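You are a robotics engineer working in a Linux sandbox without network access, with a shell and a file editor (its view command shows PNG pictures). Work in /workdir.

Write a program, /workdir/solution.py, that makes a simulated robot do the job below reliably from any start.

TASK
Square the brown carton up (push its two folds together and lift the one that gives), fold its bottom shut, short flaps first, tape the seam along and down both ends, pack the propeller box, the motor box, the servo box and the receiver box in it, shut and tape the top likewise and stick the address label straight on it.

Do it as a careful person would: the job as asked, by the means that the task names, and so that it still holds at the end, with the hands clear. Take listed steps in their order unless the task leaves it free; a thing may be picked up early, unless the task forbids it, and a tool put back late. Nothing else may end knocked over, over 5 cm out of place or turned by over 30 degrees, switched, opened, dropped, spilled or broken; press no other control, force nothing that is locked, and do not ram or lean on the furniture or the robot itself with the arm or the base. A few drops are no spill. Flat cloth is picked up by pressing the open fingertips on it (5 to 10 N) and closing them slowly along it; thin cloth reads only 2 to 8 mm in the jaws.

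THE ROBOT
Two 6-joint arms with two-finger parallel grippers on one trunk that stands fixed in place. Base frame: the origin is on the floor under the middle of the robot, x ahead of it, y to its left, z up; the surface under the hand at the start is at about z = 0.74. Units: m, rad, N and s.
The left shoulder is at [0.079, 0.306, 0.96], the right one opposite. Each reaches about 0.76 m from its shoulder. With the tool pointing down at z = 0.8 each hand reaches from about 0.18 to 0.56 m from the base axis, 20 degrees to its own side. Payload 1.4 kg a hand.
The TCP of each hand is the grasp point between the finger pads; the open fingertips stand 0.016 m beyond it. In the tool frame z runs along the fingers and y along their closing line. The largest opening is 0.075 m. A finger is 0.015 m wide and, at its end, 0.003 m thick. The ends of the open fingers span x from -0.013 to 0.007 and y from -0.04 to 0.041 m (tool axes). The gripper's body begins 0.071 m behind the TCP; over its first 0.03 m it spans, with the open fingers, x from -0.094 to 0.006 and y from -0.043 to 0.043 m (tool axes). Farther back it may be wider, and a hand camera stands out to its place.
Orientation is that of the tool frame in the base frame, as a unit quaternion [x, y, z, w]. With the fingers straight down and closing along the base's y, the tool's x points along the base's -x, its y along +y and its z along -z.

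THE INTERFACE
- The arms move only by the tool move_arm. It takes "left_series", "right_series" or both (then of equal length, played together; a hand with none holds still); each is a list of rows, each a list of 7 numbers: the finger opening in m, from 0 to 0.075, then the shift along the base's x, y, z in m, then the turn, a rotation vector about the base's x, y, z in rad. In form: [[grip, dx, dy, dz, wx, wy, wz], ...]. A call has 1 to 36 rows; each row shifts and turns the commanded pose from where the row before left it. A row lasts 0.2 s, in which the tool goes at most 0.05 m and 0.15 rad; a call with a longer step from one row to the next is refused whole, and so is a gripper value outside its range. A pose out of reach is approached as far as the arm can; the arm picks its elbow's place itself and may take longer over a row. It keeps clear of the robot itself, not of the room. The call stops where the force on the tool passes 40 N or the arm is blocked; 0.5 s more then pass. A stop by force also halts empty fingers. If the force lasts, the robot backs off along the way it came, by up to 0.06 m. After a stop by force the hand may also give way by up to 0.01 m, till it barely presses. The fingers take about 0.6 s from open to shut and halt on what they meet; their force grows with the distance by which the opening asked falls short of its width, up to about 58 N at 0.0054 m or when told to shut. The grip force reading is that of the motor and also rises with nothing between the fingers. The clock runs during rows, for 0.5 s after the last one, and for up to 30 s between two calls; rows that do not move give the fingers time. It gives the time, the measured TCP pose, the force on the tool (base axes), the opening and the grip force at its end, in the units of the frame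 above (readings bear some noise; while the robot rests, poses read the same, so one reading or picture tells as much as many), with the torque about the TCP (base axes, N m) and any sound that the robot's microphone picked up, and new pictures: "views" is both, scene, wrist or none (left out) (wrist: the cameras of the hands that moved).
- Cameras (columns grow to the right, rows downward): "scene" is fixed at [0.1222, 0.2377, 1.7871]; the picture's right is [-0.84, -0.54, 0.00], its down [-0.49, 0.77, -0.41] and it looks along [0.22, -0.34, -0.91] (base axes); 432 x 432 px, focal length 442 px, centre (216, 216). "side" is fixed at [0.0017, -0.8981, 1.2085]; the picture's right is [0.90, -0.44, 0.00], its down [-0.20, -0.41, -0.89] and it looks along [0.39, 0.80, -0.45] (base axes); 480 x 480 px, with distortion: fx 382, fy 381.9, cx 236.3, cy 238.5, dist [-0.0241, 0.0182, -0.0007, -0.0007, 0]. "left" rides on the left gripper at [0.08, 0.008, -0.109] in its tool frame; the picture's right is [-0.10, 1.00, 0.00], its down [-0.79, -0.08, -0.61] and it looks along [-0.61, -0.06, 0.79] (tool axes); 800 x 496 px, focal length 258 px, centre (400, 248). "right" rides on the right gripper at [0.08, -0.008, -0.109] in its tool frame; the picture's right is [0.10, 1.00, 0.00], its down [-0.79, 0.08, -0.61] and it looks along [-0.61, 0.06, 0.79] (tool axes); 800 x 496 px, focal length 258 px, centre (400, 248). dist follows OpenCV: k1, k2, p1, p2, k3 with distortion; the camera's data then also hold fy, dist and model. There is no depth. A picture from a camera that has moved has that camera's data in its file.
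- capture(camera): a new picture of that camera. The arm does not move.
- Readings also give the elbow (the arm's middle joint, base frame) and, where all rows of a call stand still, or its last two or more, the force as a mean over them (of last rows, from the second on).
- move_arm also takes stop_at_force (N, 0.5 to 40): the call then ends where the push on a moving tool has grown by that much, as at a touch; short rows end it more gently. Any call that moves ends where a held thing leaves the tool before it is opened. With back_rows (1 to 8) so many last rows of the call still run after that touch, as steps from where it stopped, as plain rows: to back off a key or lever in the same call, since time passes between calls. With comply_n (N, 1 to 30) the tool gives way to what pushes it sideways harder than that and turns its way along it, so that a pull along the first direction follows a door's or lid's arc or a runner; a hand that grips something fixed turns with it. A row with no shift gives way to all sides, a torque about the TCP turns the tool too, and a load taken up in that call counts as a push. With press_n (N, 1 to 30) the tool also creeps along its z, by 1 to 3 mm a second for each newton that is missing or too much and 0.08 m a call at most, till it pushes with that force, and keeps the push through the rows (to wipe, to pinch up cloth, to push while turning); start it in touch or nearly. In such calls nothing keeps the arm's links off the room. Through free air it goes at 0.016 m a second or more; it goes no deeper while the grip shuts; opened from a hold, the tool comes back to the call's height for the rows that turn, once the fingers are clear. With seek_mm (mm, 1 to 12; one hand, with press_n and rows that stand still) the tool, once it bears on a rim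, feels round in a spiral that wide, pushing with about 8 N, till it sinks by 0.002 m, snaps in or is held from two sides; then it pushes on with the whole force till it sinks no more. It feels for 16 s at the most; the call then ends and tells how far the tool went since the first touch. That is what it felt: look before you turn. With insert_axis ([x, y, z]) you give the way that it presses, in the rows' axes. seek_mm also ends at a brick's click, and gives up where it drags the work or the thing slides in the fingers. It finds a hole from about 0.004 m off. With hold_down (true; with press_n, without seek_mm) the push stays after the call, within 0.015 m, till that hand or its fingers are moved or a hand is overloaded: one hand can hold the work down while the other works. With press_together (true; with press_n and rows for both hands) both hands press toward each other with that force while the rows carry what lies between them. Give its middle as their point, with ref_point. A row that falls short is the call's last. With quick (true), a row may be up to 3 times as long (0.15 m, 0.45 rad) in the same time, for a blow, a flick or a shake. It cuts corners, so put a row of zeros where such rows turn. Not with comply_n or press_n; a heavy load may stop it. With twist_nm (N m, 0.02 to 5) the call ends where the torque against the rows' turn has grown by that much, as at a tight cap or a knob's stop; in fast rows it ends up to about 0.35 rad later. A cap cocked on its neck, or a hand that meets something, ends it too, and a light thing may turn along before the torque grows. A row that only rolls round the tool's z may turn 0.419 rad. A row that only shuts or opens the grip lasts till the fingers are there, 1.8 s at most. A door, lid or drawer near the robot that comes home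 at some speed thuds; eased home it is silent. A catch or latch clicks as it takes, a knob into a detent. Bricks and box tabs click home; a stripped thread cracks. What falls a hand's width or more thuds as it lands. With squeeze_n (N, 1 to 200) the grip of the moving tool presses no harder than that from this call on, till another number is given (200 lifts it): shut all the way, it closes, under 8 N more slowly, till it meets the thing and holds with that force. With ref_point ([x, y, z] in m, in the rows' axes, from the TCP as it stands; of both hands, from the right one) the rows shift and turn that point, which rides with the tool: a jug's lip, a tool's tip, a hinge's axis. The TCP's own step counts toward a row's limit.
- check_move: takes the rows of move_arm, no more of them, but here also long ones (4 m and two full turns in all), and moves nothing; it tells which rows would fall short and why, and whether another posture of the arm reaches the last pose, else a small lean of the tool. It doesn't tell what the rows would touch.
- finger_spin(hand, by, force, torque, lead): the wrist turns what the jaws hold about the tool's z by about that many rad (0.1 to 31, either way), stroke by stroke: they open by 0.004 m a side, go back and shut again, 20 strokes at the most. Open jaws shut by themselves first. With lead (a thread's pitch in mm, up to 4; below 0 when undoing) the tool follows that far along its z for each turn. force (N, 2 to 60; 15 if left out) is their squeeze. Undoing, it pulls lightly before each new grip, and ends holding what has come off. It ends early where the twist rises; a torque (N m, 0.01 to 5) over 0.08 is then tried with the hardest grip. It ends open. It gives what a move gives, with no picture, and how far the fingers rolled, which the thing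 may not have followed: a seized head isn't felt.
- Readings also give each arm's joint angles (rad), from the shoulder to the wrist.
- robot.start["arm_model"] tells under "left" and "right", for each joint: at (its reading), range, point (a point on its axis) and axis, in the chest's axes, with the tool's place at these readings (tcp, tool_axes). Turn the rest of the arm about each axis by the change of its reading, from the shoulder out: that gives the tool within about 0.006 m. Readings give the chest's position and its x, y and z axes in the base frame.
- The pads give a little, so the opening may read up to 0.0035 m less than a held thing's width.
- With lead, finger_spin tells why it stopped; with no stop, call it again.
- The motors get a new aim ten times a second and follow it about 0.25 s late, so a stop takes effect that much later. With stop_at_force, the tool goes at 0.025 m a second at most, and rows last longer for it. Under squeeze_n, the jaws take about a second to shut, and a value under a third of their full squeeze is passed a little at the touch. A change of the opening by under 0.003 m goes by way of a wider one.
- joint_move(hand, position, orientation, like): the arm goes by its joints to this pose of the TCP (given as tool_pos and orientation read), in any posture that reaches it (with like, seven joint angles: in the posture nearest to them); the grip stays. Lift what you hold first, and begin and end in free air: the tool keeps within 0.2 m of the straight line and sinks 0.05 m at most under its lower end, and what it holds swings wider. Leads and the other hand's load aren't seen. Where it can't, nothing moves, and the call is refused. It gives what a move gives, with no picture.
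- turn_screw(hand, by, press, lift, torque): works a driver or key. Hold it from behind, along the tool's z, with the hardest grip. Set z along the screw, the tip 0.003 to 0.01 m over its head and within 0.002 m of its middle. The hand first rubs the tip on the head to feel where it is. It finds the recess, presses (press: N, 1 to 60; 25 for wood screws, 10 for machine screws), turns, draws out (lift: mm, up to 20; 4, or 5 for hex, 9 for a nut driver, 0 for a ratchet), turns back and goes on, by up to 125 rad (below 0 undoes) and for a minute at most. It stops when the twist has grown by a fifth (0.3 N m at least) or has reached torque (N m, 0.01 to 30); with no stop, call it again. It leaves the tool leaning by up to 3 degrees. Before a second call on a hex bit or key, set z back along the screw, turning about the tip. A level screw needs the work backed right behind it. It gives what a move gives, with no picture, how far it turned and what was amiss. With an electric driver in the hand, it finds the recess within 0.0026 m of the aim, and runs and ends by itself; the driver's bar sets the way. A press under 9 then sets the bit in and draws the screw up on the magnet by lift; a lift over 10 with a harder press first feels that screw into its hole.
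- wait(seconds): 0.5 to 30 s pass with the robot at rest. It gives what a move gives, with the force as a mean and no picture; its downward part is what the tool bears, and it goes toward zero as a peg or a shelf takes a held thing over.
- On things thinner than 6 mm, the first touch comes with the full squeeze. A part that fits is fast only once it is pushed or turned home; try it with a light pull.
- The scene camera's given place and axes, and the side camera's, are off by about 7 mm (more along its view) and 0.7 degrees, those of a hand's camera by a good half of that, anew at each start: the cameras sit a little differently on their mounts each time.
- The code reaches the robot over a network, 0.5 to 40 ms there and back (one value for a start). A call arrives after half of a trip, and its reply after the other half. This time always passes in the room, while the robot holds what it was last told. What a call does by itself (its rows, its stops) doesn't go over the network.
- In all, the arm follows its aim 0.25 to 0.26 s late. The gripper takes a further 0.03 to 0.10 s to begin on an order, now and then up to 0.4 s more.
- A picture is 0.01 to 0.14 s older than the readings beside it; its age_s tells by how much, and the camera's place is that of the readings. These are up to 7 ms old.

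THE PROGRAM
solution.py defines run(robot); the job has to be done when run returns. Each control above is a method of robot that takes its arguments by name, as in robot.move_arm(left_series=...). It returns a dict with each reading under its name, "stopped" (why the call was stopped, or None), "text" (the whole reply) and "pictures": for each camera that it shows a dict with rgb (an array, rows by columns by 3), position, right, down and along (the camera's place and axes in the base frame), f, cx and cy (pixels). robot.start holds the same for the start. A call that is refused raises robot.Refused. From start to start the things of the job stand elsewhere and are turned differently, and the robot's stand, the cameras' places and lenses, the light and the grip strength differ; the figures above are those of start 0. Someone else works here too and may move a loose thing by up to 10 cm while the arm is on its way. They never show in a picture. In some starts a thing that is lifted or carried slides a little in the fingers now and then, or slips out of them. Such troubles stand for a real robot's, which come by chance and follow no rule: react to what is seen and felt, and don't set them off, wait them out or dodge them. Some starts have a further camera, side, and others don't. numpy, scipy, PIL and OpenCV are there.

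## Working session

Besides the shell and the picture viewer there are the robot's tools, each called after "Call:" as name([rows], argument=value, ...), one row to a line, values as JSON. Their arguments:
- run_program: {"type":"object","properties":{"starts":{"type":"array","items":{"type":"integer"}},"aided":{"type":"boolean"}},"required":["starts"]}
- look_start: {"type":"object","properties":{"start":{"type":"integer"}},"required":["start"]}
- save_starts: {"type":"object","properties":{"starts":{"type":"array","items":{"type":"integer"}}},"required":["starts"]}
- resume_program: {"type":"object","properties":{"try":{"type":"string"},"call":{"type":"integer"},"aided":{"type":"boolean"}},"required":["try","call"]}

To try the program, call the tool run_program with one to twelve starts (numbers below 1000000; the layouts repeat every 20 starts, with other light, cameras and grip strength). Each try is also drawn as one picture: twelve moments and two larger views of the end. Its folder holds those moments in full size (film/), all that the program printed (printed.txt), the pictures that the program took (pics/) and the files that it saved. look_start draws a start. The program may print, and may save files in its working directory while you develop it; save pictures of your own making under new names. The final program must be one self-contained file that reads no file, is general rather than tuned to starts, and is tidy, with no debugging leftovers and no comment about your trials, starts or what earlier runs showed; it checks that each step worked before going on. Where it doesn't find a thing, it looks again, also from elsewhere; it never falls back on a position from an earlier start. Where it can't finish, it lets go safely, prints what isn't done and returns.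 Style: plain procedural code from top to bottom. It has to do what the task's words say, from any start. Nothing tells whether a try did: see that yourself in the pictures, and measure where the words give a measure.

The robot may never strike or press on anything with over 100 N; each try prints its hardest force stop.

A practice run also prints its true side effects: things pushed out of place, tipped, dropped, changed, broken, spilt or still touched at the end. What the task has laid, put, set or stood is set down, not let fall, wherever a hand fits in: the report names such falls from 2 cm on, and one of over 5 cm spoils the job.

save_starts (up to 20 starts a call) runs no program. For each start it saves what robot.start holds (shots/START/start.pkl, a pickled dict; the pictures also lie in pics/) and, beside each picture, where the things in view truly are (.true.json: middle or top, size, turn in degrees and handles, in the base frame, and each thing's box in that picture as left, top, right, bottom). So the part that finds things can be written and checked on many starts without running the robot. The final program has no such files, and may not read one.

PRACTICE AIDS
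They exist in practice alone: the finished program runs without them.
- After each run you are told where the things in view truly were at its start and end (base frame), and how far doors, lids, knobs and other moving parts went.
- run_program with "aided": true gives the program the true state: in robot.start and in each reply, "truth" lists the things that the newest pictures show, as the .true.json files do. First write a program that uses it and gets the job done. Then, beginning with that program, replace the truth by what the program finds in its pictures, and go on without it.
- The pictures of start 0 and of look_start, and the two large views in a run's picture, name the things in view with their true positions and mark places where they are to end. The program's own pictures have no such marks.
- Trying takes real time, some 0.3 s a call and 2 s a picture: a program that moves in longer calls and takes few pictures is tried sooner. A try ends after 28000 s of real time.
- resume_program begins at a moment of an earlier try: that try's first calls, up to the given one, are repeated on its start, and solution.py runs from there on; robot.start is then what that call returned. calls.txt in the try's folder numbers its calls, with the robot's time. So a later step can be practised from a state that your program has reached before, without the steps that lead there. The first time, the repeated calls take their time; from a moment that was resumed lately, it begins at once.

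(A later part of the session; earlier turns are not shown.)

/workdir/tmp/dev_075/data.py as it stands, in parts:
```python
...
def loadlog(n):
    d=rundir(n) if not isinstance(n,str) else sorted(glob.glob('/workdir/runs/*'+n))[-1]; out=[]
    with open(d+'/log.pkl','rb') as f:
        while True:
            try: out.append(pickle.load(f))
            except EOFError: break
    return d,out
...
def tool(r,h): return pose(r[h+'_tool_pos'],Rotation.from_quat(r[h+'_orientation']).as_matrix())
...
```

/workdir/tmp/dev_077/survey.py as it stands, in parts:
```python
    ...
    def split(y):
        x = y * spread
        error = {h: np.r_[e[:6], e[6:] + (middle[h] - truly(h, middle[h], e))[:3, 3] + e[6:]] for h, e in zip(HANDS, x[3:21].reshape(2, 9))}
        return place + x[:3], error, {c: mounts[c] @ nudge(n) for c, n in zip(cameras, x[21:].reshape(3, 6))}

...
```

```bash
cd /workdir/dev; cat fit.py; python3 build.py final; awk '{l=length($0); if(l>120)a++; if(l>130)b++; if(l>140)c++; if(l>150)d++} END{print a,b,c,d,NR}' ../solution.py; python3 -m pyflakes --version; python3 -m black --version; python3 -m autopep8 --version; python3 -m yapf --version
```

```text
from body import *

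LONG, WIDE, HIGH, BOARD, FLAP = 0.24, 0.17, 0.101, 0.0035, 0.085
CELL = 0.005
# Each colour's hue and its leeway in degrees, its least saturation, and the mix of red, green and blue that sets it off.
COLOURS = {"red": (6, 22, 0.35, (1, -1, 0)), "yellow": (80, 12, 0.6, (0, 1, -1)), "green": (140, 22, 0.2, (-1.5, 1.5, 0)),
           "blue": (238, 20, 0.2, (-1.5, 0, 1.5))}


def ramp(x, a, b):
    return np.clip((x - a) / (b - a), 0, 1).astype(np.float32)


def table_grey(view):
    """The table's colour in this picture."""
    spots = np.array([[x, y, TABLE] for x in np.arange(0.22, 0.62, 0.01) for y in np.arange(-0.5, 0.2, 0.01)])
    px = project(view, spots[(spots - view["T"][:3, 3]) @ view["T"][:3, 2] > 0.03])
    c = sample(view["smooth"], px[((px > 0) & (px < np.array(view["rgb"].shape[1::-1]) - 1)).all(1)]) + 1
    c = c[(c[:, 1] > 0.8 * np.median(c[:, 1])) & (np.abs(np.log(c[:, 0] * c[:, 2] / c[:, 1] ** 2)) < 0.2) & (np.log(c[:, 0] / c[:, 2]) > -0.1)]
    warm = np.log(c[:, 0] / c[:, 2])
    return np.median(c[warm < np.percentile(warm, 10) + 0.15], 0)


def tint(view, colour):
    """Two layers: how far each pixel differs from the table toward this colour, and how like the colour it is."""
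    if colour not in view:
        lin = (view["smooth"] / view["grey"]).astype(np.float32)
        u, w = np.moveaxis(-np.diff(np.log(lin + 0.03)), -1, 0)
        strength, light = np.hypot(u, w), lin[..., 1]
        if colour == "brown":
            level = lin[..., 0] - lin[..., 2]
            like = ramp(u, 0.08, 0.16) * ramp(w, 0.08, 0.18) * ramp(w - u, -0.25, -0.1) * ramp(w - 2 * u, 0.45, 0.25) * ramp(level, 0.06, 0.11)
        elif colour == "redness":
            level, like = u, (u + 3) / 4
        elif colour == "white":
            level, like = light - 0.6, ramp(light, 1.05, 1.3) * ramp(strength, 0.2, 0.12)
        elif colour == "table":
            level, like = light, ramp(light, 0.55, 0.7) * ramp(light, 1.4, 1.25) * ramp(strength, 0.11, 0.07)
        else:
            hue, leeway, least, mix = COLOURS[colour]
            level = lin @ np.float32(mix)
            like = ramp(np.abs((np.degrees(np.arctan2(w, u)) - hue + 180) % 360 - 180), 1.5 * leeway, leeway) * ramp(strength, 0.8 * least, 1.2 * least)
        view[colour] = np.dstack([level, like])
    return view[colour]


def rim_samples(view, T, faces, hidden, step=7):
    """Points on the outline of these quadrilaterals as seen from T: face, corner, and part of the way to the next."""
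    scale = 3
    px = project(view, faces, T)
    front = (((faces - T[:3, 3]) @ T[:3, 2]) > 0.01).all(1)
    h, w = hidden.shape
    cover = np.zeros((h * scale, w * scale), np.uint8)
    for face, quad, whole in zip(faces, px, front):
        if not whole:
            fine = np.linspace(face, np.roll(face, -1, 0), 30).reshape(-1, 3)
            quad = project(view, fine[(fine - T[:3, 3]) @ T[:3, 2] > 0.01], T)
        if len(quad) > 2:
            cv2.fillConvexPoly(cover, cv2.convexHull(((quad + 0.5) * scale).astype(np.int32)), 1)
    picks = []
    for i, face in enumerate(faces):
        for k in range(4):
            n = int(np.clip(np.linalg.norm(px[i, k] - px[i, (k + 1) % 4]) / step, 2, 60))
            picks += [(i, k, t) for t in (np.arange(n) + 0.5) / n]
    picks = np.array(picks)
    i, k = picks[:, 0].astype(int), picks[:, 1].astype(int)
    P = rim_points(faces, picks)
    p = project(view, P, T)
    along = project(view, P + 1e-3 * (faces[i, (k + 1) % 4] - faces[i, k]), T) - p
    normal = along[:, ::-1] * [1, -1] / (np.linalg.norm(along, axis=1, keepdims=True) + 1e-12)
    inward = project(view, P + 1e-2 * (faces[i].mean(1) - P), T) - p
    normal *= np.where((normal * inward).sum(1) > 0, -1, 1)[:, None]
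    ok = ((P - T[:3, 3]) @ T[:3, 2] > 0.02) & ((p > 3) & (p < [w - 4, h - 4])).all(1)
    ok &= sample(cover, (p + 1.5 * normal + 0.5) * scale) == 0
    ok &= sample(cover, (p - 2 * normal + 0.5) * scale) == 1
    ok &= sample(hidden, p) == 0
    return picks[ok], p[ok], normal[ok]


def rim_points(faces, picks):
    i, k, t = picks[:, 0].astype(int), picks[:, 1].astype(int), picks[:, 2:]
    return faces[i, k] * (1 - t) + faces[i, (k + 1) % 4] * t


def find_rim(image, hidden, p, normal, reach):
    """Where, along each normal, the thing ends. image holds a colour contrast and how like the thing each pixel is."""
    d = np.arange(-reach - 3, reach + 3.01, 0.5)
    px = p[:, None] + d[:, None] * normal[:, None]
    level, like = np.moveaxis(sample(image, px), -1, 0)
    blind = (sample(hidden, px) > 0) | ((px < 1) | (px > np.array(hidden.shape[::-1]) - 2)).any(-1)
    n = len(d) - 12
    inside = sum(level[:, j:j + n] for j in (1, 2, 3, 4)) / 4
    outside = sum(level[:, j:j + n] for j in (8, 9, 10, 11)) / 4
    score = (inside - outside) / (np.abs(inside) + 0.1) * like[:, 2:2 + n] * ~(blind[:, :n] | blind[:, 12:])
    best = (score * np.exp(-0.5 * (d[6:-6] / reach) ** 2)).argmax(1)
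    rows = np.arange(len(p))[:, None]
    near = best[:, None] + np.arange(2, 11)
    slope = np.maximum(level[rows, near - 1] - level[rows, near + 1], 0) ** 2 + 1e-9
    return (slope * d[near]).sum(1) / slope.sum(1), ramp(score[rows[:, 0], best], 0.2, 0.45)


def fit_outline(scene, x, spread, views, reaches, colour):
    """Fit x so that the faces of scene(x) = (faces, camera poses) have the outline that the views show.

    Returns x, its covariance, and for each view the rim points expected and those found where expected."""
    start, x, spread = np.array(x, float), np.array(x, float), np.array(spread, float)
    for reach in reaches:
        faces, cameras = scene(x)
        found = []
        for view, T in zip(views, cameras):
            picks, p, normal = rim_samples(view, T, faces, view["hidden"])
            shift, weight = find_rim(tint(view, colour), view["hidden"], p, normal, reach) if len(p) else (np.zeros(0),) * 2
            found.append((picks, p + shift[:, None] * normal, normal, weight))

        def misses(x):
            faces, cameras = scene(x)
            return [((project(v, rim_points(faces, f[0]), T) - f[1]) * f[2]).sum(1) for v, T, f in zip(views, cameras, found)]

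        weight = np.concatenate([f[3] for f in found])
        now = np.concatenate(misses(x))
        J = np.column_stack([(np.concatenate(misses(x + 1e-3 * e)) - now) / 1e-3 for e in np.diag(spread)])
        step = np.zeros(len(x))
        for scale in (reach / 2, reach / 3, reach / 4, reach / 4):
            w = weight / (1 + ((now + J @ step) / scale) ** 2) ** 2 / max(1, reach / 4) ** 2
            H = J.T @ (w[:, None] * J) + np.eye(len(x))
            step = -np.linalg.solve(H, J.T @ (w * now) + (x - start) / spread)
        x = x + step * spread
    tally = np.array([(len(m), ((np.abs(m) < 1.5) & (f[3] > 0.3)).sum()) for m, f in zip(misses(x), found)])
    return x, np.linalg.inv(H) * np.outer(spread, spread), tally


def table_map(view, colour, cells):
    """How like this colour the picture is at these places, from -1 to 1, and 0 where it does not show them."""
    px = project(view, cells)
    known = ((cells - view["T"][:3, 3]) @ view["T"][:3, 2] > 0.03) & ((px > 1) & (px < np.array(view["rgb"].shape[1::-1]) - 2)).all(-1)
    return (2 * sample(tint(view, colour)[..., 1], px) - 1) * (known & (sample(view["hidden"], px) == 0))


def level_grid(middle, span, height):
    x, y = np.meshgrid(*[c + np.arange(-span, span, CELL) for c in middle[:2]], indexing="ij")
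    return np.dstack([x, y, np.full(x.shape, height)])


def match(views, colour, faces, near, span, yaws):
    """The place (x, y, yaw), within span of near, where the outline of these faces best covers the colour, and how well."""
    size = np.linalg.norm(faces[..., :2], axis=-1).max()
    half, band = int(size / CELL) + 14, min(0.025, 0.4 * size) / CELL
    cells = level_grid(near, span + half * CELL, TABLE + faces[..., 2].max())
    votes = [table_map(view, colour, cells) for view in views]
    allowed = (np.linalg.norm(cells[..., :2] - near[:2], axis=-1) < span) & (np.abs(cells[..., :2] - (0.42, -0.1)) < (0.36, 0.68)).all(-1)
    best = (-np.inf,)
    for yaw in yaws:
        points, score, shown = apply(frame(*near[:2], yaw), faces), 0, 0
        for view, vote in zip(views, votes):
            eye, cover = view["T"][:3, 3], np.zeros((2 * half + 1,) * 2, np.uint8)
            shadow = eye + (points - eye) * (cells[0, 0, 2] - eye[2]) / (points[..., 2:] - eye[2])
            for quad in (shadow[..., 1::-1] - near[1::-1]) / CELL + half:
                cv2.fillConvexPoly(cover, cv2.convexHull((16 * quad).astype(np.int32)), 1, shift=4)
            inside, outside = (cv2.distanceTransform(m, cv2.DIST_L2, 3) for m in (cover, 1 - cover))
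            kernel, ring = np.where(inside > band, 0.3, cover), (outside > 0) & (outside <= band)
            kernel = (kernel / kernel.sum() - ring / ring.sum()).astype(np.float32) / 2
            score = score + cv2.filter2D(vote, -1, kernel, borderType=cv2.BORDER_CONSTANT)
            shown = shown + cv2.filter2D(np.abs(vote), -1, np.abs(kernel), borderType=cv2.BORDER_CONSTANT)
        score = np.where(allowed, score / np.maximum(shown, 1) ** 0.5, -1)
        k = np.unravel_index(score.argmax(), score.shape)
        if score[k] > best[0]:
            best = (score[k], np.array([*cells[k][:2], yaw]))
    return best[::-1]


def fit_shape(views, colour, shape, x, spread):
    """Fit x so that the faces shape(x) have the outline that the views show, each camera being a little off.

    Returns x, the share of the outline in view that is found there, and how far x may be off."""
    n = len(x)
    slack = [[0.002] * 3 + [0.005] * 3 if view["camera"] in HANDS else [0.001] * 3 + [0.0005] * 3 for view in views]

    def scene(y):
        return shape(y[:n]), [view["T"] @ nudge(d) for view, d in zip(views, y[n:].reshape(-1, 6))]

    y, C, tally = fit_outline(scene, np.r_[x, np.zeros(6 * len(views))], np.r_[spread, np.ravel(slack)], views, (12, 8, 6, 4, 3, 2, 2), colour)
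    return y[:n], tally[:, 1].sum() / (tally[:, 0].sum() + 2), np.sqrt(np.diag(C))[:n]


def nudge(x):
    return pose(x[:3], turn(x[3:6]))
2329 lines
112 71 40 16 2329
python3.13: No module named pyflakes
python3.13: No module named black
python3.13: No module named autopep8
python3.13: No module named yapf
```

```bash
cd /workdir/runs; grep -l "leaves the tool\|left the tool\|slipped\|lost its\|slid in\|has left" */log.txt | tr '\n' ' '; echo; grep -h "TROUBLE" 06[5-9]*/log.txt 07*/log.txt | cut -c1-150 | sed 's/[0-9.]\+/N/g' | sort | uniq -c | sort -rn | head -40
```

```text
018_start2/log.txt 058_start2/log.txt 068_start16/log.txt 069_start12/log.txt 069_start14/log.txt 070_start47/log.txt 070_start53/log.txt 071_start62/log.txt 071_start75/log.txt 074_start109/log.txt 077_start154/log.txt 077_start158/log.txt 
     16   > TROUBLE stopped in row N (right hand): the force on the tool passed its limit at N N (the readings are from after the stop); the commanded pose i
     12   > TROUBLE stopped in row N (left hand): the force on the tool passed its limit at N N (the readings are from after the stop); the commanded pose is
     10   > TROUBLE there is no place to put the propeller box @ plan_move<move<make_room<square_up<attempt
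     10   > TROUBLE there is no place to put the gun @ plan_move<move<fetch<tape_seam<tape<attempt
      8   > TROUBLE an arm fell short @ play<go<roll<<genexpr><tape_off<tape_seam
      6   > TROUBLE the roller does not leave the top @ require<tape_off<tape_seam<tape<attempt
      6   > TROUBLE the pictures of the flat carton do not agree @ survey<look_round<attempt
      5   > TROUBLE the motor box is not found @ find<where<make_room<square_up<attempt
      5   > TROUBLE an arm fell short @ play<go<take<fetch<stow<pack
      4   > TROUBLE the propeller box is never where it was @ move<make_room<square_up<attempt
      4   > TROUBLE the label is not found @ find<peel<stick_label<attempt
      4   > TROUBLE an arm fell short @ play<settle<hover<put<put_away<let_go
      4   > TROUBLE an arm fell short @ play<go<roll<tape_off<tape_seam<tape
      3   > TROUBLE there is no place to put the gun @ plan_move<move<make_room<turn_over<attempt
      3   > TROUBLE the tape does not cover the seam and both ends @ require<tape_seam<tape<attempt
      3   > TROUBLE the fold does not give @ open_up<square_up<attempt
      3   > TROUBLE stopped in row N (right hand): the held thing left the tool; the commanded pose is now the measured one @ play<travel<tape_on<tape_seam<ta
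      3   > TROUBLE stopped in row N (right hand): the held thing left the tool; the commanded pose is now the measured one @ play<travel<tape_on<tape_seam<t
      3   > TROUBLE stopped in row N (left hand): the arm was blocked; the commanded pose is now the measured one @ play<travel<survey<look_round<attempt
      3   > TROUBLE an arm fell short @ play<travel<survey<look_round<attempt
      2   > TROUBLE the right hand finds no free way @ require<travel<hover<clamp_and_carry<to_work_spot<long_flaps
      2   > TROUBLE the right hand cannot reach that far @ require<play<go_both<survey<look_round<attempt
      2   > TROUBLE the propeller box is not found @ find<where<make_room<turn_over<attempt
      2   > TROUBLE the long flaps do not lie over the short ones @ require<long_flaps<attempt
      2   > TROUBLE the left hand finds no free way @ require<travel<hover<lay_label<stick_label<attempt
      2   > TROUBLE the left hand finds no free way @ require<travel<hover<clamp_and_carry<to_work_spot<long_flaps
      2   > TROUBLE the gun is not found @ find<where<make_room<tape<attempt
      2   > TROUBLE the fold does not give @ require<open_up<square_up<attempt
      2   > TROUBLE the carton is not found as it should be @ see_carton<attempt
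      2   > TROUBLE the carton has moved @ require<check_unmoved<fold_short<short_flaps<attempt
      2   > TROUBLE no whole strip covers the seam and both ends @ require<tape<attempt
      2   > TROUBLE an arm fell short @ play<survey<look_round<attempt
      2   > TROUBLE an arm fell short @ play<go_both<push_folds<open_up<square_up<attempt
      1   > TROUBLE the right hand finds no free way @ require<travel<hover<clamp_and_carry<to_work_spot<tape
      1   > TROUBLE the right hand cannot reach that far @ require<play<settle<hover<put<move
      1   > TROUBLE the right hand cannot reach that far @ require<play<go_both<carry<clamp_and_carry<turn_over
      1   > TROUBLE the label has moved @ require<peel<stick_label<attempt
      1   > TROUBLE the gun is not found @ find<where<make_room<turn_over<attempt
      1   > TROUBLE the gun has slipped out @ require<take<fetch<tape_seam<tape<attempt
      1   > TROUBLE the carton is not found as it should be @ see_carton<clamp_and_carry<stand_up<attempt
```

```bash
cd /workdir/dev; cat data.py t_held.py t_st.py mont.py; ls ../runs | wc -l
```

```text
import pickle,glob,json
from cam import *
np.set_printoptions(precision=4, suppress=True, linewidth=200)
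def rundir(n): return sorted(glob.glob(f'/workdir/runs/{n:03d}_*'))[0] if n else sorted(glob.glob('/workdir/runs/*'))[-1]
def loadlog(n):
    d=rundir(n) if not isinstance(n,str) else sorted(glob.glob('/workdir/runs/*'+n))[-1]; out=[]
    with open(d+'/log.pkl','rb') as f:
        while True:
            try: out.append(pickle.load(f))
            except EOFError: break
    return d,out
def views(n,cams=None):
    """(call, camera, view, last reading, truth)"""
    d,L=loadlog(n); last=None; truth=None
    for k,name,kw,e,aims in L:
        if 't' in e: last=e
        truth=e.get('truth',truth)
        for c,p in e['pictures'].items():
            if cams and c not in cams: continue
            im=cv2.imread(f'{d}/p{k:03d}_{c}.png')
            if im is None: continue
            yield k,c,view_of(dict(p,rgb=im[...,::-1].copy())),last,truth
def shot(i):
    d=pickle.load(open(f'/workdir/shots/{i}/start.pkl','rb')); T={}
    for f in glob.glob(f'/workdir/shots/{i}/pics/*.true.json'):
        for t in json.load(open(f))['things']: T[t['name']]=t
    return d,T
def tool(r,h): return pose(r[h+'_tool_pos'],Rotation.from_quat(r[h+'_orientation']).as_matrix())
def draw(img,view,segs,col=(0,255,0),s=1,T=None):
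    for a,b in segs:
        P=np.linspace(a,b,8); TT=view['T'] if T is None else T
        ok=((P-TT[:3,3])@TT[:3,2])>0.01
        p=(project(view,P,T)+0.5)*s-0.5
        for i in range(7):
            if ok[i] and ok[i+1] and abs(p[i:i+2]).max()<1e4: cv2.line(img,tuple((p[i]*16).astype(int)),tuple((p[i+1]*16).astype(int)),col,1,cv2.LINE_AA,4)
def big(view,s): return np.ascontiguousarray(cv2.resize(view['rgb'],None,fx=s,fy=s,interpolation=cv2.INTER_CUBIC))
def save(img,name='m'): cv2.imwrite(f'/workdir/tmp/{name}.png',img[...,::-1])
def tile(ims,cols,w):
    ims=[cv2.resize(i,(w,int(i.shape[0]*w/i.shape[1])),interpolation=cv2.INTER_AREA) for i in ims]; rows=[]
    for k in range(0,len(ims),cols):
        r=ims[k:k+cols]; h=max(i.shape[0] for i in r); R=np.zeros((h,w*cols,3),np.uint8)
        for j,i in enumerate(r): R[:i.shape[0],j*w:(j+1)*w]=i
        rows.append(R)
    return np.vstack(rows)
def boxsegs(lo,hi,T=np.eye(4)):
    c=apply(T,[[ (lo,hi)[i][0],(lo,hi)[j][1],(lo,hi)[k][2]] for i in(0,1) for j in(0,1) for k in(0,1)])
    return [(c[a],c[b]) for a in range(8) for b in range(a) if bin(a^b).count('1')==1]
from t_st import *
import re
for d in sorted(glob.glob('/workdir/runs/07[45]_*')):
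    run=d.split('/')[-1]; ks=[int(m[1]) for m in re.finditer(r'^#(\d+) t=\d+ let_up<tape_on',open(d+'/log.txt').read(),re.M)][:2]
    for k in ks:
        load(run,k); F,top=carton_frame(); out=[]; DBG[0]=lambda *a: out.append((min(*a[4],0.008),a[1:4],(np.array(a[4])*1000).round()))
        plan_left_end(F,top+BOARD); b=max(out,key=lambda o:o[0]); print(run[9:],S['carton'][:3],b[1],b[2][:2],'default',out[0][2][:2])
from data import *
from main import *
np.set_printoptions(precision=3,suppress=True,linewidth=200)
def load(run,k0):
    d,L=loadlog(run)
    for k,n,kw,e,st in L:
        if 'left_tool_pos' in e: last=e
        if k==k0: break
    S.update(st); S['reading']=last; return L
"""mont.py RUN cols width item...  item = number[:x0,y0,x1,y1] ; wrist pictures are turned by 180 degrees"""
import sys,glob
from PIL import Image, ImageDraw
run=sorted(glob.glob(f"/workdir/runs/*{sys.argv[1]}"))[-1] if "start" in sys.argv[1] else sorted(glob.glob(f"/workdir/runs/{int(sys.argv[1]):03d}_*"))[0] if sys.argv[1].isdigit() else sorted(glob.glob("/workdir/runs/*"))[-1]
cols=int(sys.argv[2]); W=int(sys.argv[3]); ims=[]
items=sys.argv[4:]
if len(items)==1 and items[0].split(':')[0] in('scene','side','left','right','all'):
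    cam,_,cr=items[0].partition(':')
    items=[f.split('/')[-1][:-4]+':'+cr for f in sorted(glob.glob(run+'/p[0-9]*.png')) if (cam=='all' or cam in f.split('/')[-1]) and 'p000' not in f]
for it in items:
    n,_,crop=it.partition(':')
    fs=sorted(glob.glob(f'{run}/p{int(n):03d}_*.png')) if n.isdigit() else sorted(glob.glob(f'{run}/pics/{n}*.png')+glob.glob(f'{run}/{n}*.png'))
    for f in fs:
        im=Image.open(f).convert('RGB')
        if im.width==800: im=im.rotate(180)
        if crop: im=im.crop([int(v) for v in crop.split(',')])
        im=im.resize((W,int(im.height*W/im.width)),Image.LANCZOS)
        ImageDraw.Draw(im).text((3,3),f.split('/')[-1][:-4],fill=(255,255,0)); ims.append(im)
ims=ims or [Image.new("RGB",(W,20))]
rows=[ims[i:i+cols] for i in range(0,len(ims),cols)]
M=Image.new('RGB',(W*cols,sum(max(i.height for i in r) for r in rows))); y=0
for r in rows:
    for k,i in enumerate(r): M.paste(i,(k*W,y))
    y+=max(i.height for i in r)
M.save('/workdir/tmp/m.png'); print(M.size)
161
```

```bash
cd /workdir/dev; cat > t_slip.py <<'E'
from t_st import *
import re
for d in sorted(glob.glob('/workdir/runs/0[67]*')):
    try: txt=open(d+'/log.txt').read()
    except: continue
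    run=d.split('/')[-1]
    ks=[(int(m[1]),m[2],m[3]) for m in re.finditer(r'^#(\d+) t=\d+ (\S+) .*(row \d+ \(\w+ hand\): the held thing left)',txt,re.M)]
    ks+=[(int(re.findall(r'^#(\d+)',txt[:m.start()],re.M)[-1]),'',m[0]) for m in re.finditer(r'TROUBLE.*(slipped|slid in|lost its).{0,50}',txt)]
    if not ks: continue
    _,L=loadlog(run)
    for k,fn,w in ks:
        e=[x for x in L if x[0]==k][0]; prev=[x for x in L if x[0]<k][-1]
        held=prev[4].get('held'); name=[v[0] for v in held.values()] or [v[0] for v in e[4].get('held',{}).values()]
        h='right' if 'right' in held or not held else 'left'
        r=e[3] if h+'_tool_pos' in e[3] else None
        nm={'gun':'red tape gun'}.get(name[0],name[0]) if name else 'red tape gun'
        tr=[t for x in L if x[0]>k for t in x[3].get('truth',[]) if t['name']==nm][:1]
        print(run,k,fn,w[:14],name,'tool',None if r is None else (tool(r,h)[:3,3],tool(r,h)[:3,2]),[{a:t[a] for a in t if a in('centre','yaw','tilt')} for t in tr])
E
python3 t_slip.py
```

```text
068_start16 257 travel<park row 1 (right h [] tool (array([ 0.321, -0.373,  0.779]), array([ 0.017,  0.581, -0.814])) [{'centre': [0.478, -0.624, 0.769], 'yaw': 21.0, 'tilt': 0}]
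069_start12 116 withdraw<back_off row 4 (right h [] tool (array([ 0.421, -0.332,  0.865]), array([ 0.122,  0.594, -0.795])) [{'centre': [0.286, -0.562, 0.769], 'yaw': 0.0, 'tilt': 0}]
069_start12 271 travel<tape_on row 1 (right h ['gun'] tool (array([ 0.582, -0.416,  1.047]), array([ 0.806,  0.578, -0.125])) [{'centre': [0.661, -0.489, 0.789], 'yaw': 127.0, 'tilt': 90}]
069_start14 141 withdraw<back_off row 5 (right h [] tool (array([ 0.345, -0.395,  0.939]), array([ 0.086,  0.211, -0.974])) [{'centre': [0.463, -0.643, 0.769], 'yaw': 20.0, 'tilt': 0}]
070_start47 286 travel<tape_on row 2 (right h ['gun'] tool (array([ 0.234, -0.581,  0.811]), array([ 0.168, -0.006, -0.986])) [{'centre': [0.275, -0.575, 0.769], 'yaw': -1.0, 'tilt': 0}]
070_start53 613 travel<tape_on row 8 (right h ['gun'] tool (array([ 0.31 , -0.599,  0.841]), array([ 0.38 , -0.139, -0.915])) [{'centre': [0.298, -0.575, 0.769], 'yaw': 7.0, 'tilt': 0}]
071_start62 694 withdraw<back_off row 1 (right h [] tool (array([ 0.218, -0.535,  0.814]), array([ 0.168, -0.017, -0.986])) [{'centre': [0.265, -0.526, 0.769], 'yaw': 1.0, 'tilt': 0}]
071_start62 691  TROUBLE the gu ['gun'] tool (array([ 0.218, -0.536,  0.813]), array([ 0.168, -0.017, -0.986])) [{'centre': [0.265, -0.526, 0.769], 'yaw': 1.0, 'tilt': 0}]
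071_start75 281 travel<hover row 28 (right  ['gun'] tool (array([ 0.539, -0.363,  1.03 ]), array([ 0.714, -0.274, -0.645])) [{'centre': [0.604, -0.362, 0.769], 'yaw': 117.0, 'tilt': 0}]
074_start109 626 travel<tape_on row 25 (right  ['gun'] tool (array([ 0.438, -0.569,  0.922]), array([ 0.899, -0.047, -0.436])) [{'centre': [0.564, -0.554, 0.769], 'yaw': 119.0, 'tilt': 0}]
077_start154 615 travel<tape_on row 31 (right  ['gun'] tool (array([ 0.502, -0.499,  0.947]), array([ 0.93 ,  0.278, -0.243])) [{'centre': [0.545, -0.487, 0.769], 'yaw': 98.0, 'tilt': 0}]
077_start158 680 travel<tape_on row 13 (right  ['gun'] tool (array([ 0.299, -0.608,  0.867]), array([ 0.552, -0.238, -0.799])) [{'centre': [0.293, -0.599, 0.769], 'yaw': 9.0, 'tilt': 0}]
```

```bash
cd /workdir/dev; python3 build.py dev - 0; rm -rf ../tmp/dev_079; mkdir ../tmp/dev_079; cp *.py ../tmp/dev_079/; df -h /workdir | tail -1
```

```text
2451 lines
/dev/vda        252G   13G   69G  15% /
```

Call:
run_program(starts=[160,161,164,165,166,167,168,171,172,173,176,179], aided=true)

```text
start 160: the program ran to its end; ended at 1410 s after 810 calls; force stops 0; side effects: none; picture: runs/079_start160/film.png
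truly, at the start (base frame, m): brown carton middle [0.351, -0.188, 0.742], turned -103.0 degrees; propeller box middle [0.527, -0.315, 0.757], turned -105.0 degrees; brown carton inside top [0.307, -0.179, 0.828], turned -103.0 degrees; motor box middle [0.255, -0.001, 0.76], turned -68.0 degrees; servo box middle [0.357, 0.136, 0.758], turned -91.0 degrees; receiver box middle [0.425, 0.016, 0.753], turned 159.0 degrees; address label middle [0.531, 0.043, 0.815], turned -103.0 degrees; brown carton back wall middle [0.314, -0.354, 0.752], turned to 178.0 degrees (shut 90.0, open 0.0); brown carton front bottom flap middle [0.259, -0.168, 0.742], turned to 0.0 degrees (shut 90.0, open 0.0); brown carton left wall middle [0.359, -0.154, 0.749], turned to 2.0 degrees (shut 90.0, open 0.0); brown carton back bottom flap middle [0.222, -0.334, 0.752], turned to 0.0 degrees (shut 90.0, open 0.0); brown carton left bottom flap middle [0.271, -0.134, 0.749], turned to 0.0 degrees (shut 90.0, open 0.0); brown carton right wall middle [0.306, -0.389, 0.745], turned to 2.0 degrees (shut 90.0, open 0.0); brown carton front top flap middle [0.443, -0.209, 0.742], turned to 0.0 degrees (shut 90.0, open 0.0); brown carton right bottom flap middle [0.218, -0.369, 0.745], turned to -0.0 degrees (shut 90.0, open 0.0); brown carton back top flap middle [0.405, -0.375, 0.752], turned to 0.0 degrees (shut 90.0, open 0.0)
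truly, at the end (base frame, m): brown carton middle [0.472, -0.126, 0.792], turned -66.0 degrees; address label middle [0.429, -0.142, 0.845], turned -154.0 degrees; red tape gun middle [0.228, -0.632, 0.769], turned -11.0 degrees; brown carton right top flap middle [0.426, -0.237, 0.839], turned to 90.0 degrees (shut 90.0, open 0.0); brown carton right wall middle [0.445, -0.276, 0.792], turned to 87.8 degrees (shut 90.0, open 0.0); brown carton back top flap middle [0.356, -0.186, 0.843], turned to 89.9 degrees (shut 90.0, open 0.0); brown carton back wall middle [0.317, -0.203, 0.792], turned to 92.2 degrees (shut 90.0, open 0.0); brown carton front top flap middle [0.433, -0.144, 0.843], turned to 90.2 degrees (shut 90.0, open 0.0); brown carton left top flap middle [0.363, -0.092, 0.839], turned to 89.9 degrees (shut 90.0, open 0.0)
truly, parts that move: brown carton back wall turns from 90 (shut) to 0 (open) degrees: 178 at the start, 45 to 178 on the way, 92.2 at the end; brown carton front bottom flap turns from 90 (shut) to 0 (open) degrees: 0 at the start, -1.5 to 90.3 on the way, 90 at the end; brown carton left wall turns from 90 (shut) to 0 (open) degrees: 2 at the start, 2 to 135 on the way, 87.8 at the end; brown carton back bottom flap turns from 90 (shut) to 0 (open) degrees: 0 at the start, -0.3 to 90.3 on the way, 90 at the end; brown carton left bottom flap turns from 90 (shut) to 0 (open) degrees: 0 at the start, -21.5 to 149.4 on the way, 89.8 at the end; brown carton right wall turns from 90 (shut) to 0 (open) degrees: 2 at the start, 2 to 135 on the way, 87.8 at the end; brown carton front top flap turns from 90 (shut) to 0 (open) degrees: 0 at the start, -1.4 to 90.3 on the way, 90.2 at the end; brown carton right bottom flap turns from 90 (shut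) to 0 (open) degrees: -0 at the start, -1.7 to 148.1 on the way, 89.7 at the end
end: call 810 t 1408.7 wall 1589 mid 0.394 -0.165 0.052 yaw -66 tilt 90 BT=90 FT=90 LT=90 LW=88 RT=90

start 161: the program ran to its end; ended at 1486 s after 847 calls; force stops 0; side effects: parcel gun is still touched; picture: runs/079_start161/film.png
truly, at the start (base frame, m): brown carton middle [0.351, 0.012, 0.742], turned -103.0 degrees; propeller box middle [0.527, -0.115, 0.757], turned -105.0 degrees; brown carton inside top [0.307, 0.021, 0.828], turned -103.0 degrees; motor box middle [0.291, 0.357, 0.76], turned -96.0 degrees; servo box middle [0.386, 0.182, 0.758], turned -29.0 degrees; receiver box middle [0.397, 0.271, 0.753], turned -80.0 degrees; address label middle [0.531, 0.243, 0.815], turned -103.0 degrees; brown carton front bottom flap middle [0.259, 0.032, 0.742], turned to 0.0 degrees (shut 90.0, open 0.0); brown carton left bottom flap middle [0.271, 0.066, 0.749], turned to 0.0 degrees (shut 90.0, open 0.0); brown carton left wall middle [0.359, 0.046, 0.749], turned to 2.0 degrees (shut 90.0, open 0.0); brown carton back bottom flap middle [0.222, -0.134, 0.752], turned to 0.0 degrees (shut 90.0, open 0.0); brown carton back wall middle [0.314, -0.154, 0.752], turned to 178.0 degrees (shut 90.0, open 0.0); brown carton front top flap middle [0.443, -0.009, 0.742], turned to 0.0 degrees (shut 90.0, open 0.0); brown carton left top flap middle [0.446, 0.026, 0.749], turned to 0.0 degrees (shut 90.0, open 0.0); brown carton back top flap middle [0.405, -0.175, 0.752], turned to 0.0 degrees (shut 90.0, open 0.0); label feeder middle [0.557, 0.237, 0.777], turned -103.0 degrees
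truly, at the end (base frame, m): brown carton middle [0.466, -0.103, 0.792], turned -65.0 degrees; servo box middle [0.366, -0.147, 0.803], turned -64.0 degrees; receiver box middle [0.417, -0.114, 0.794], turned -63.0 degrees; address label middle [0.531, 0.243, 0.815], turned -103.0 degrees; red tape gun middle [0.243, -0.52, 0.935], turned -180.0 degrees; brown carton right top flap middle [0.421, -0.215, 0.84], turned to 88.9 degrees (shut 90.0, open 0.0); brown carton right wall middle [0.441, -0.253, 0.792], turned to 87.7 degrees (shut 90.0, open 0.0); washing basket middle [0.398, -0.756, 0.775], turned 167.0 degrees; brown carton back top flap middle [0.342, -0.168, 0.87], turned to 51.1 degrees (shut 90.0, open 0.0); brown carton back wall middle [0.312, -0.183, 0.792], turned to 92.3 degrees (shut 90.0, open 0.0); folded t-shirt middle [0.013, -0.727, 0.769], turned 169.0 degrees; brown carton right bottom flap middle [0.421, -0.215, 0.745], turned to 89.7 degrees (shut 90.0, open 0.0); label feeder middle [0.557, 0.237, 0.777], turned -103.0 degrees; folded t-shirt middle [0.022, -0.732, 0.749], turned 166.0 degrees; brown carton back bottom flap middle [0.351, -0.164, 0.742], turned to 90.0 degrees (shut 90.0, open 0.0); brown carton front top flap middle [0.435, -0.118, 0.869], turned to 53.0 degrees (shut 90.0, open 0.0)
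truly, parts that move: brown carton front bottom flap turns from 90 (shut) to 0 (open) degrees: 0 at the start, 0 to 90.3 on the way, 90 at the end; brown carton left bottom flap turns from 90 (shut) to 0 (open) degrees: 0 at the start, -20.5 to 148.5 on the way, 89.8 at the end; brown carton left wall turns from 90 (shut) to 0 (open) degrees: 2 at the start, 2 to 135 on the way, 87.7 at the end; brown carton back bottom flap turns from 90 (shut) to 0 (open) degrees: 0 at the start, 0 to 90.3 on the way, 90 at the end; brown carton back wall turns from 90 (shut) to 0 (open) degrees: 178 at the start, 45 to 178 on the way, 92.3 at the end; brown carton front top flap turns from 90 (shut) to 0 (open) degrees: 0 at the start, -1.5 to 90.3 on the way, 53 at the end; brown carton left top flap turns from 90 (shut) to 0 (open) degrees: 0 at the start, 0 to 92.6 on the way, 88.9 at the end; brown carton back top flap turns from 90 (shut) to 0 (open) degrees: 0 at the start, -0.5 to 90.3 on the way, 51.1 at the end
call 683 trouble: the gun has slid in the jaws @ check_grip<tape_on<tape_seam
call 709 trouble: something lies where the gun is to go @ put<put_away<let_go
call 736 trouble: something lies where the gun is to go @ put<put_away<let_go
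call 763 trouble: something lies where the gun is to go @ put<put_away<let_go
call 790 trouble: something lies where the gun is to go @ put<put_away<let_go
NOT DONE 10 tape the top
call 809 trouble: something lies where the gun is to go @ put<put_away<let_go
call 835 trouble: something lies where the gun is to go @ put<put_away<let_go
end: call 847 t 1486.1 wall 1654 mid 0.389 -0.143 0.052 yaw -65 tilt 90 BB=90 BT=51 FT=53 RB=90 RT=89

start 164: the program ran to its end; ended at 292 s after 154 calls; force stops 0; side effects: none; picture: runs/079_start164/film.png
truly, at the start (base frame, m): brown carton middle [0.309, -0.138, 0.742], turned -98.0 degrees; propeller box middle [0.517, -0.166, 0.757], turned -112.0 degrees; brown carton inside top [0.265, -0.132, 0.828], turned -98.0 degrees; motor box middle [0.308, 0.058, 0.76], turned -105.0 degrees; servo box middle [0.384, 0.044, 0.758], turned -103.0 degrees; receiver box middle [0.338, 0.188, 0.753], turned -91.0 degrees; address label middle [0.549, 0.084, 0.815], turned -116.0 degrees; brown carton left wall middle [0.314, -0.103, 0.749], turned to 2.0 degrees (shut 90.0, open 0.0); brown carton front bottom flap middle [0.216, -0.125, 0.742], turned to 0.0 degrees (shut 90.0, open 0.0); brown carton left bottom flap middle [0.225, -0.091, 0.749], turned to 0.0 degrees (shut 90.0, open 0.0); brown carton back wall middle [0.286, -0.306, 0.752], turned to 178.0 degrees (shut 90.0, open 0.0); brown carton back bottom flap middle [0.193, -0.293, 0.752], turned to 0.0 degrees (shut 90.0, open 0.0); brown carton front top flap middle [0.402, -0.151, 0.742], turned to 0.0 degrees (shut 90.0, open 0.0); brown carton left top flap middle [0.403, -0.115, 0.749], turned to 0.0 degrees (shut 90.0, open 0.0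); brown carton back top flap middle [0.379, -0.319, 0.752], turned to 0.0 degrees (shut 90.0, open 0.0); brown carton right wall middle [0.281, -0.341, 0.745], turned to 2.0 degrees (shut 90.0, open 0.0)
truly, at the end (base frame, m): brown carton middle [0.309, -0.138, 0.742], turned -98.0 degrees; propeller box middle [0.517, -0.166, 0.757], turned -112.0 degrees; brown carton inside top [0.265, -0.132, 0.828], turned -98.0 degrees; motor box middle [0.308, 0.058, 0.76], turned -105.0 degrees; servo box middle [0.384, 0.044, 0.758], turned -103.0 degrees; receiver box middle [0.338, 0.188, 0.753], turned -91.0 degrees; address label middle [0.549, 0.084, 0.815], turned -116.0 degrees; red tape gun middle [0.305, -0.488, 0.769], turned -23.0 degrees; brown carton right wall middle [0.281, -0.341, 0.745], turned to 2.0 degrees (shut 90.0, open 0.0); brown carton back wall middle [0.286, -0.306, 0.752], turned to 178.0 degrees (shut 90.0, open 0.0); brown carton right bottom flap middle [0.192, -0.328, 0.745], turned to -0.0 degrees (shut 90.0, open 0.0); brown carton back top flap middle [0.379, -0.319, 0.752], turned to 0.0 degrees (shut 90.0, open 0.0); brown carton back bottom flap middle [0.193, -0.293, 0.752], turned to 0.0 degrees (shut 90.0, open 0.0); brown carton front top flap middle [0.402, -0.151, 0.742], turned to 0.0 degrees (shut 90.0, open 0.0); brown carton front bottom flap middle [0.216, -0.125, 0.742], turned to 0.0 degrees (shut 90.0, open 0.0)
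truly, parts that move: brown carton left wall turns from 90 (shut) to 0 (open) degrees: 2 at the start, 2 to 2 on the way, 2 at the end; brown carton front bottom flap turns from 90 (shut) to 0 (open) degrees: 0 at the start, 0 to 0 on the way, 0 at the end; brown carton left bottom flap turns from 90 (shut) to 0 (open) degrees: 0 at the start, 0 to 0 on the way, 0 at the end; brown carton back wall turns from 90 (shut) to 0 (open) degrees: 178 at the start, 178 to 178 on the way, 178 at the end; brown carton back bottom flap turns from 90 (shut) to 0 (open) degrees: 0 at the start, 0 to 0 on the way, 0 at the end; brown carton front top flap turns from 90 (shut) to 0 (open) degrees: 0 at the start, 0 to 0 on the way, 0 at the end; brown carton left top flap turns from 90 (shut) to 0 (open) degrees: 0 at the start, 0 to 0 on the way, 0 at the end; brown carton back top flap turns from 90 (shut) to 0 (open) degrees: 0 at the start, 0 to 0 on the way, 0 at the end
call 41 trouble: the pictures of the flat carton do not agree @ survey<look_round
call 92 trouble: the pictures of the flat carton do not agree @ survey<look_round
call 142 trouble: the pictures of the flat carton do not agree @ survey<look_round
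NOT DONE 0 find the things
end: call 154 t 291.6 wall 563 mid 0.297 -0.222 0.007 yaw -98 tilt 0

start 165: the program ran to its end; ended at 1360 s after 761 calls; force stops 0; side effects: none; picture: runs/079_start165/film.png
truly, at the start (base frame, m): brown carton middle [0.337, -0.112, 0.742], turned -91.0 degrees; propeller box middle [0.527, -0.215, 0.757], turned -105.0 degrees; brown carton inside top [0.292, -0.111, 0.828], turned -91.0 degrees; motor box middle [0.33, 0.063, 0.76], turned -108.0 degrees; servo box middle [0.4, 0.243, 0.758], turned -6.0 degrees; receiver box middle [0.415, 0.123, 0.753], turned 101.0 degrees; address label middle [0.551, 0.176, 0.815], turned -120.0 degrees; brown carton left wall middle [0.337, -0.076, 0.749], turned to 2.0 degrees (shut 90.0, open 0.0); brown carton left bottom flap middle [0.247, -0.076, 0.749], turned to 0.0 degrees (shut 90.0, open 0.0); brown carton front bottom flap middle [0.243, -0.111, 0.742], turned to 0.0 degrees (shut 90.0, open 0.0); brown carton left top flap middle [0.427, -0.077, 0.749], turned to 0.0 degrees (shut 90.0, open 0.0); brown carton front top flap middle [0.43, -0.113, 0.742], turned to 0.0 degrees (shut 90.0, open 0.0); brown carton back wall middle [0.335, -0.281, 0.752], turned to 178.0 degrees (shut 90.0, open 0.0); brown carton back bottom flap middle [0.241, -0.281, 0.752], turned to 0.0 degrees (shut 90.0, open 0.0); brown carton right wall middle [0.335, -0.317, 0.745], turned to 2.0 degrees (shut 90.0, open 0.0); brown carton back top flap middle [0.429, -0.282, 0.752], turned to 0.0 degrees (shut 90.0, open 0.0)
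truly, at the end (base frame, m): brown carton middle [0.477, -0.129, 0.792], turned -64.0 degrees; address label middle [0.439, -0.15, 0.845], turned -154.0 degrees; red tape gun middle [0.231, -0.567, 0.769], turned -10.0 degrees; brown carton right top flap middle [0.433, -0.241, 0.839], turned to 89.9 degrees (shut 90.0, open 0.0); brown carton right wall middle [0.453, -0.279, 0.792], turned to 87.8 degrees (shut 90.0, open 0.0); brown carton back wall middle [0.323, -0.21, 0.792], turned to 92.2 degrees (shut 90.0, open 0.0); brown carton back top flap middle [0.362, -0.191, 0.843], turned to 89.8 degrees (shut 90.0, open 0.0); brown carton back bottom flap middle [0.362, -0.191, 0.742], turned to 90.0 degrees (shut 90.0, open 0.0); brown carton front top flap middle [0.438, -0.148, 0.843], turned to 90.2 degrees (shut 90.0, open 0.0); brown carton left top flap middle [0.368, -0.098, 0.839], turned to 89.9 degrees (shut 90.0, open 0.0); washing basket middle [0.394, -0.852, 0.775], turned 167.0 degrees; label feeder middle [0.573, 0.163, 0.777], turned -120.0 degrees
truly, parts that move: brown carton left wall turns from 90 (shut) to 0 (open) degrees: 2 at the start, 2 to 135 on the way, 87.8 at the end; brown carton left bottom flap turns from 90 (shut) to 0 (open) degrees: 0 at the start, -21.1 to 149.9 on the way, 89.8 at the end; brown carton front bottom flap turns from 90 (shut) to 0 (open) degrees: 0 at the start, -1.5 to 90.3 on the way, 90 at the end; brown carton left top flap turns from 90 (shut) to 0 (open) degrees: 0 at the start, 0 to 95.7 on the way, 89.9 at the end; brown carton front top flap turns from 90 (shut) to 0 (open) degrees: 0 at the start, -1.5 to 90.3 on the way, 90.2 at the end; brown carton back wall turns from 90 (shut) to 0 (open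) degrees: 178 at the start, 45 to 178 on the way, 92.2 at the end; brown carton back bottom flap turns from 90 (shut) to 0 (open) degrees: 0 at the start, -0.8 to 90.3 on the way, 90 at the end; brown carton right wall turns from 90 (shut) to 0 (open) degrees: 2 at the start, 2 to 135 on the way, 87.8 at the end
end: call 761 t 1358.2 wall 1544 mid 0.400 -0.169 0.052 yaw -64 tilt 90 BT=90 FT=90 LT=90 LW=88 RT=90

start 166: the program ran to its end; ended at 1408 s after 784 calls; force stops 0; side effects: none; picture: runs/079_start166/film.png
truly, at the start (base frame, m): brown carton middle [0.466, -0.095, 0.742], turned -99.0 degrees; propeller box middle [0.627, -0.215, 0.757], turned -105.0 degrees; brown carton inside top [0.422, -0.088, 0.828], turned -99.0 degrees; motor box middle [0.452, 0.133, 0.76], turned 12.0 degrees; servo box middle [0.387, 0.27, 0.758], turned -98.0 degrees; receiver box middle [0.49, 0.239, 0.753], turned 149.0 degrees; address label middle [0.643, 0.128, 0.815], turned -92.0 degrees; brown carton back bottom flap middle [0.346, -0.248, 0.752], turned to 0.0 degrees (shut 90.0, open 0.0); brown carton front bottom flap middle [0.373, -0.08, 0.742], turned to 0.0 degrees (shut 90.0, open 0.0); brown carton left bottom flap middle [0.382, -0.046, 0.749], turned to 0.0 degrees (shut 90.0, open 0.0); brown carton right bottom flap middle [0.344, -0.283, 0.745], turned to -0.0 degrees (shut 90.0, open 0.0); brown carton back wall middle [0.439, -0.262, 0.752], turned to 178.0 degrees (shut 90.0, open 0.0); brown carton left wall middle [0.471, -0.06, 0.749], turned to 2.0 degrees (shut 90.0, open 0.0); brown carton right wall middle [0.433, -0.297, 0.745], turned to 2.0 degrees (shut 90.0, open 0.0); brown carton back top flap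 middle [0.531, -0.277, 0.752], turned to 0.0 degrees (shut 90.0, open 0.0); brown carton front top flap middle [0.558, -0.11, 0.742], turned to 0.0 degrees (shut 90.0, open 0.0)
truly, at the end (base frame, m): brown carton middle [0.478, -0.128, 0.792], turned -65.0 degrees; address label middle [0.438, -0.148, 0.845], turned -156.0 degrees; red tape gun middle [0.311, -0.546, 0.769], turned 10.0 degrees; brown carton right top flap middle [0.433, -0.239, 0.839], turned to 90.0 degrees (shut 90.0, open 0.0); brown carton right wall middle [0.452, -0.278, 0.792], turned to 87.9 degrees (shut 90.0, open 0.0); brown carton back wall middle [0.323, -0.206, 0.792], turned to 92.1 degrees (shut 90.0, open 0.0); brown carton back top flap middle [0.363, -0.188, 0.843], turned to 89.9 degrees (shut 90.0, open 0.0); brown carton back bottom flap middle [0.363, -0.188, 0.742], turned to 90.0 degrees (shut 90.0, open 0.0); folded t-shirt middle [0.113, -0.827, 0.769], turned 169.0 degrees; brown carton front top flap middle [0.439, -0.146, 0.843], turned to 90.2 degrees (shut 90.0, open 0.0); folded t-shirt middle [0.122, -0.832, 0.749], turned 166.0 degrees; brown carton left top flap middle [0.369, -0.095, 0.839], turned to 90.0 degrees (shut 90.0, open 0.0)
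truly, parts that move: brown carton back bottom flap turns from 90 (shut) to 0 (open) degrees: 0 at the start, -1 to 90.3 on the way, 90 at the end; brown carton front bottom flap turns from 90 (shut) to 0 (open) degrees: 0 at the start, -1.5 to 90.3 on the way, 90 at the end; brown carton left bottom flap turns from 90 (shut) to 0 (open) degrees: 0 at the start, -20.7 to 150.4 on the way, 89.8 at the end; brown carton right bottom flap turns from 90 (shut) to 0 (open) degrees: -0 at the start, -1.5 to 149.2 on the way, 89.8 at the end; brown carton back wall turns from 90 (shut) to 0 (open) degrees: 178 at the start, 45 to 178 on the way, 92.1 at the end; brown carton left wall turns from 90 (shut) to 0 (open) degrees: 2 at the start, 2 to 135 on the way, 87.9 at the end; brown carton right wall turns from 90 (shut) to 0 (open) degrees: 2 at the start, 2 to 135 on the way, 87.9 at the end; brown carton back top flap turns from 90 (shut) to 0 (open) degrees: 0 at the start, -0.3 to 90.3 on the way, 89.9 at the end
end: call 784 t 1406.2 wall 1623 mid 0.400 -0.167 0.052 yaw -65 tilt 90 BB=90 BT=90 FT=90 LT=90 LW=88 RT=90

start 167: the program ran to its end; ended at 1503 s after 846 calls; force stops 0; side effects: none; picture: runs/079_start167/film.png
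truly, at the start (base frame, m): brown carton middle [0.351, -0.088, 0.742], turned -103.0 degrees; propeller box middle [0.527, -0.215, 0.757], turned -105.0 degrees; brown carton inside top [0.307, -0.079, 0.828], turned -103.0 degrees; motor box middle [0.418, 0.087, 0.76], turned 64.0 degrees; servo box middle [0.278, 0.229, 0.758], turned 13.0 degrees; receiver box middle [0.435, 0.237, 0.753], turned 56.0 degrees; address label middle [0.531, 0.143, 0.815], turned -103.0 degrees; brown carton left wall middle [0.359, -0.054, 0.749], turned to 2.0 degrees (shut 90.0, open 0.0); brown carton front bottom flap middle [0.259, -0.068, 0.742], turned to 0.0 degrees (shut 90.0, open 0.0); brown carton left bottom flap middle [0.271, -0.034, 0.749], turned to 0.0 degrees (shut 90.0, open 0.0); brown carton back wall middle [0.314, -0.254, 0.752], turned to 178.0 degrees (shut 90.0, open 0.0); brown carton left top flap middle [0.446, -0.074, 0.749], turned to 0.0 degrees (shut 90.0, open 0.0); brown carton front top flap middle [0.443, -0.109, 0.742], turned to 0.0 degrees (shut 90.0, open 0.0); brown carton back bottom flap middle [0.222, -0.234, 0.752], turned to 0.0 degrees (shut 90.0, open 0.0); brown carton back top flap middle [0.405, -0.275, 0.752], turned to 0.0 degrees (shut 90.0, open 0.0); label feeder middle [0.557, 0.137, 0.777], turned -103.0 degrees
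truly, at the end (base frame, m): brown carton middle [0.473, -0.132, 0.792], turned -65.0 degrees; address label middle [0.434, -0.156, 0.845], turned -155.0 degrees; red tape gun middle [0.269, -0.517, 0.769], turned 10.0 degrees; brown carton right top flap middle [0.428, -0.243, 0.839], turned to 89.9 degrees (shut 90.0, open 0.0); brown carton right wall middle [0.448, -0.282, 0.792], turned to 87.9 degrees (shut 90.0, open 0.0); brown carton back top flap middle [0.358, -0.193, 0.843], turned to 89.8 degrees (shut 90.0, open 0.0); brown carton back wall middle [0.319, -0.211, 0.792], turned to 92.1 degrees (shut 90.0, open 0.0); brown carton back bottom flap middle [0.358, -0.193, 0.742], turned to 90.0 degrees (shut 90.0, open 0.0); brown carton front top flap middle [0.434, -0.15, 0.843], turned to 90.2 degrees (shut 90.0, open 0.0); brown carton left top flap middle [0.364, -0.099, 0.839], turned to 89.9 degrees (shut 90.0, open 0.0); washing basket middle [0.394, -0.852, 0.775], turned 167.0 degrees
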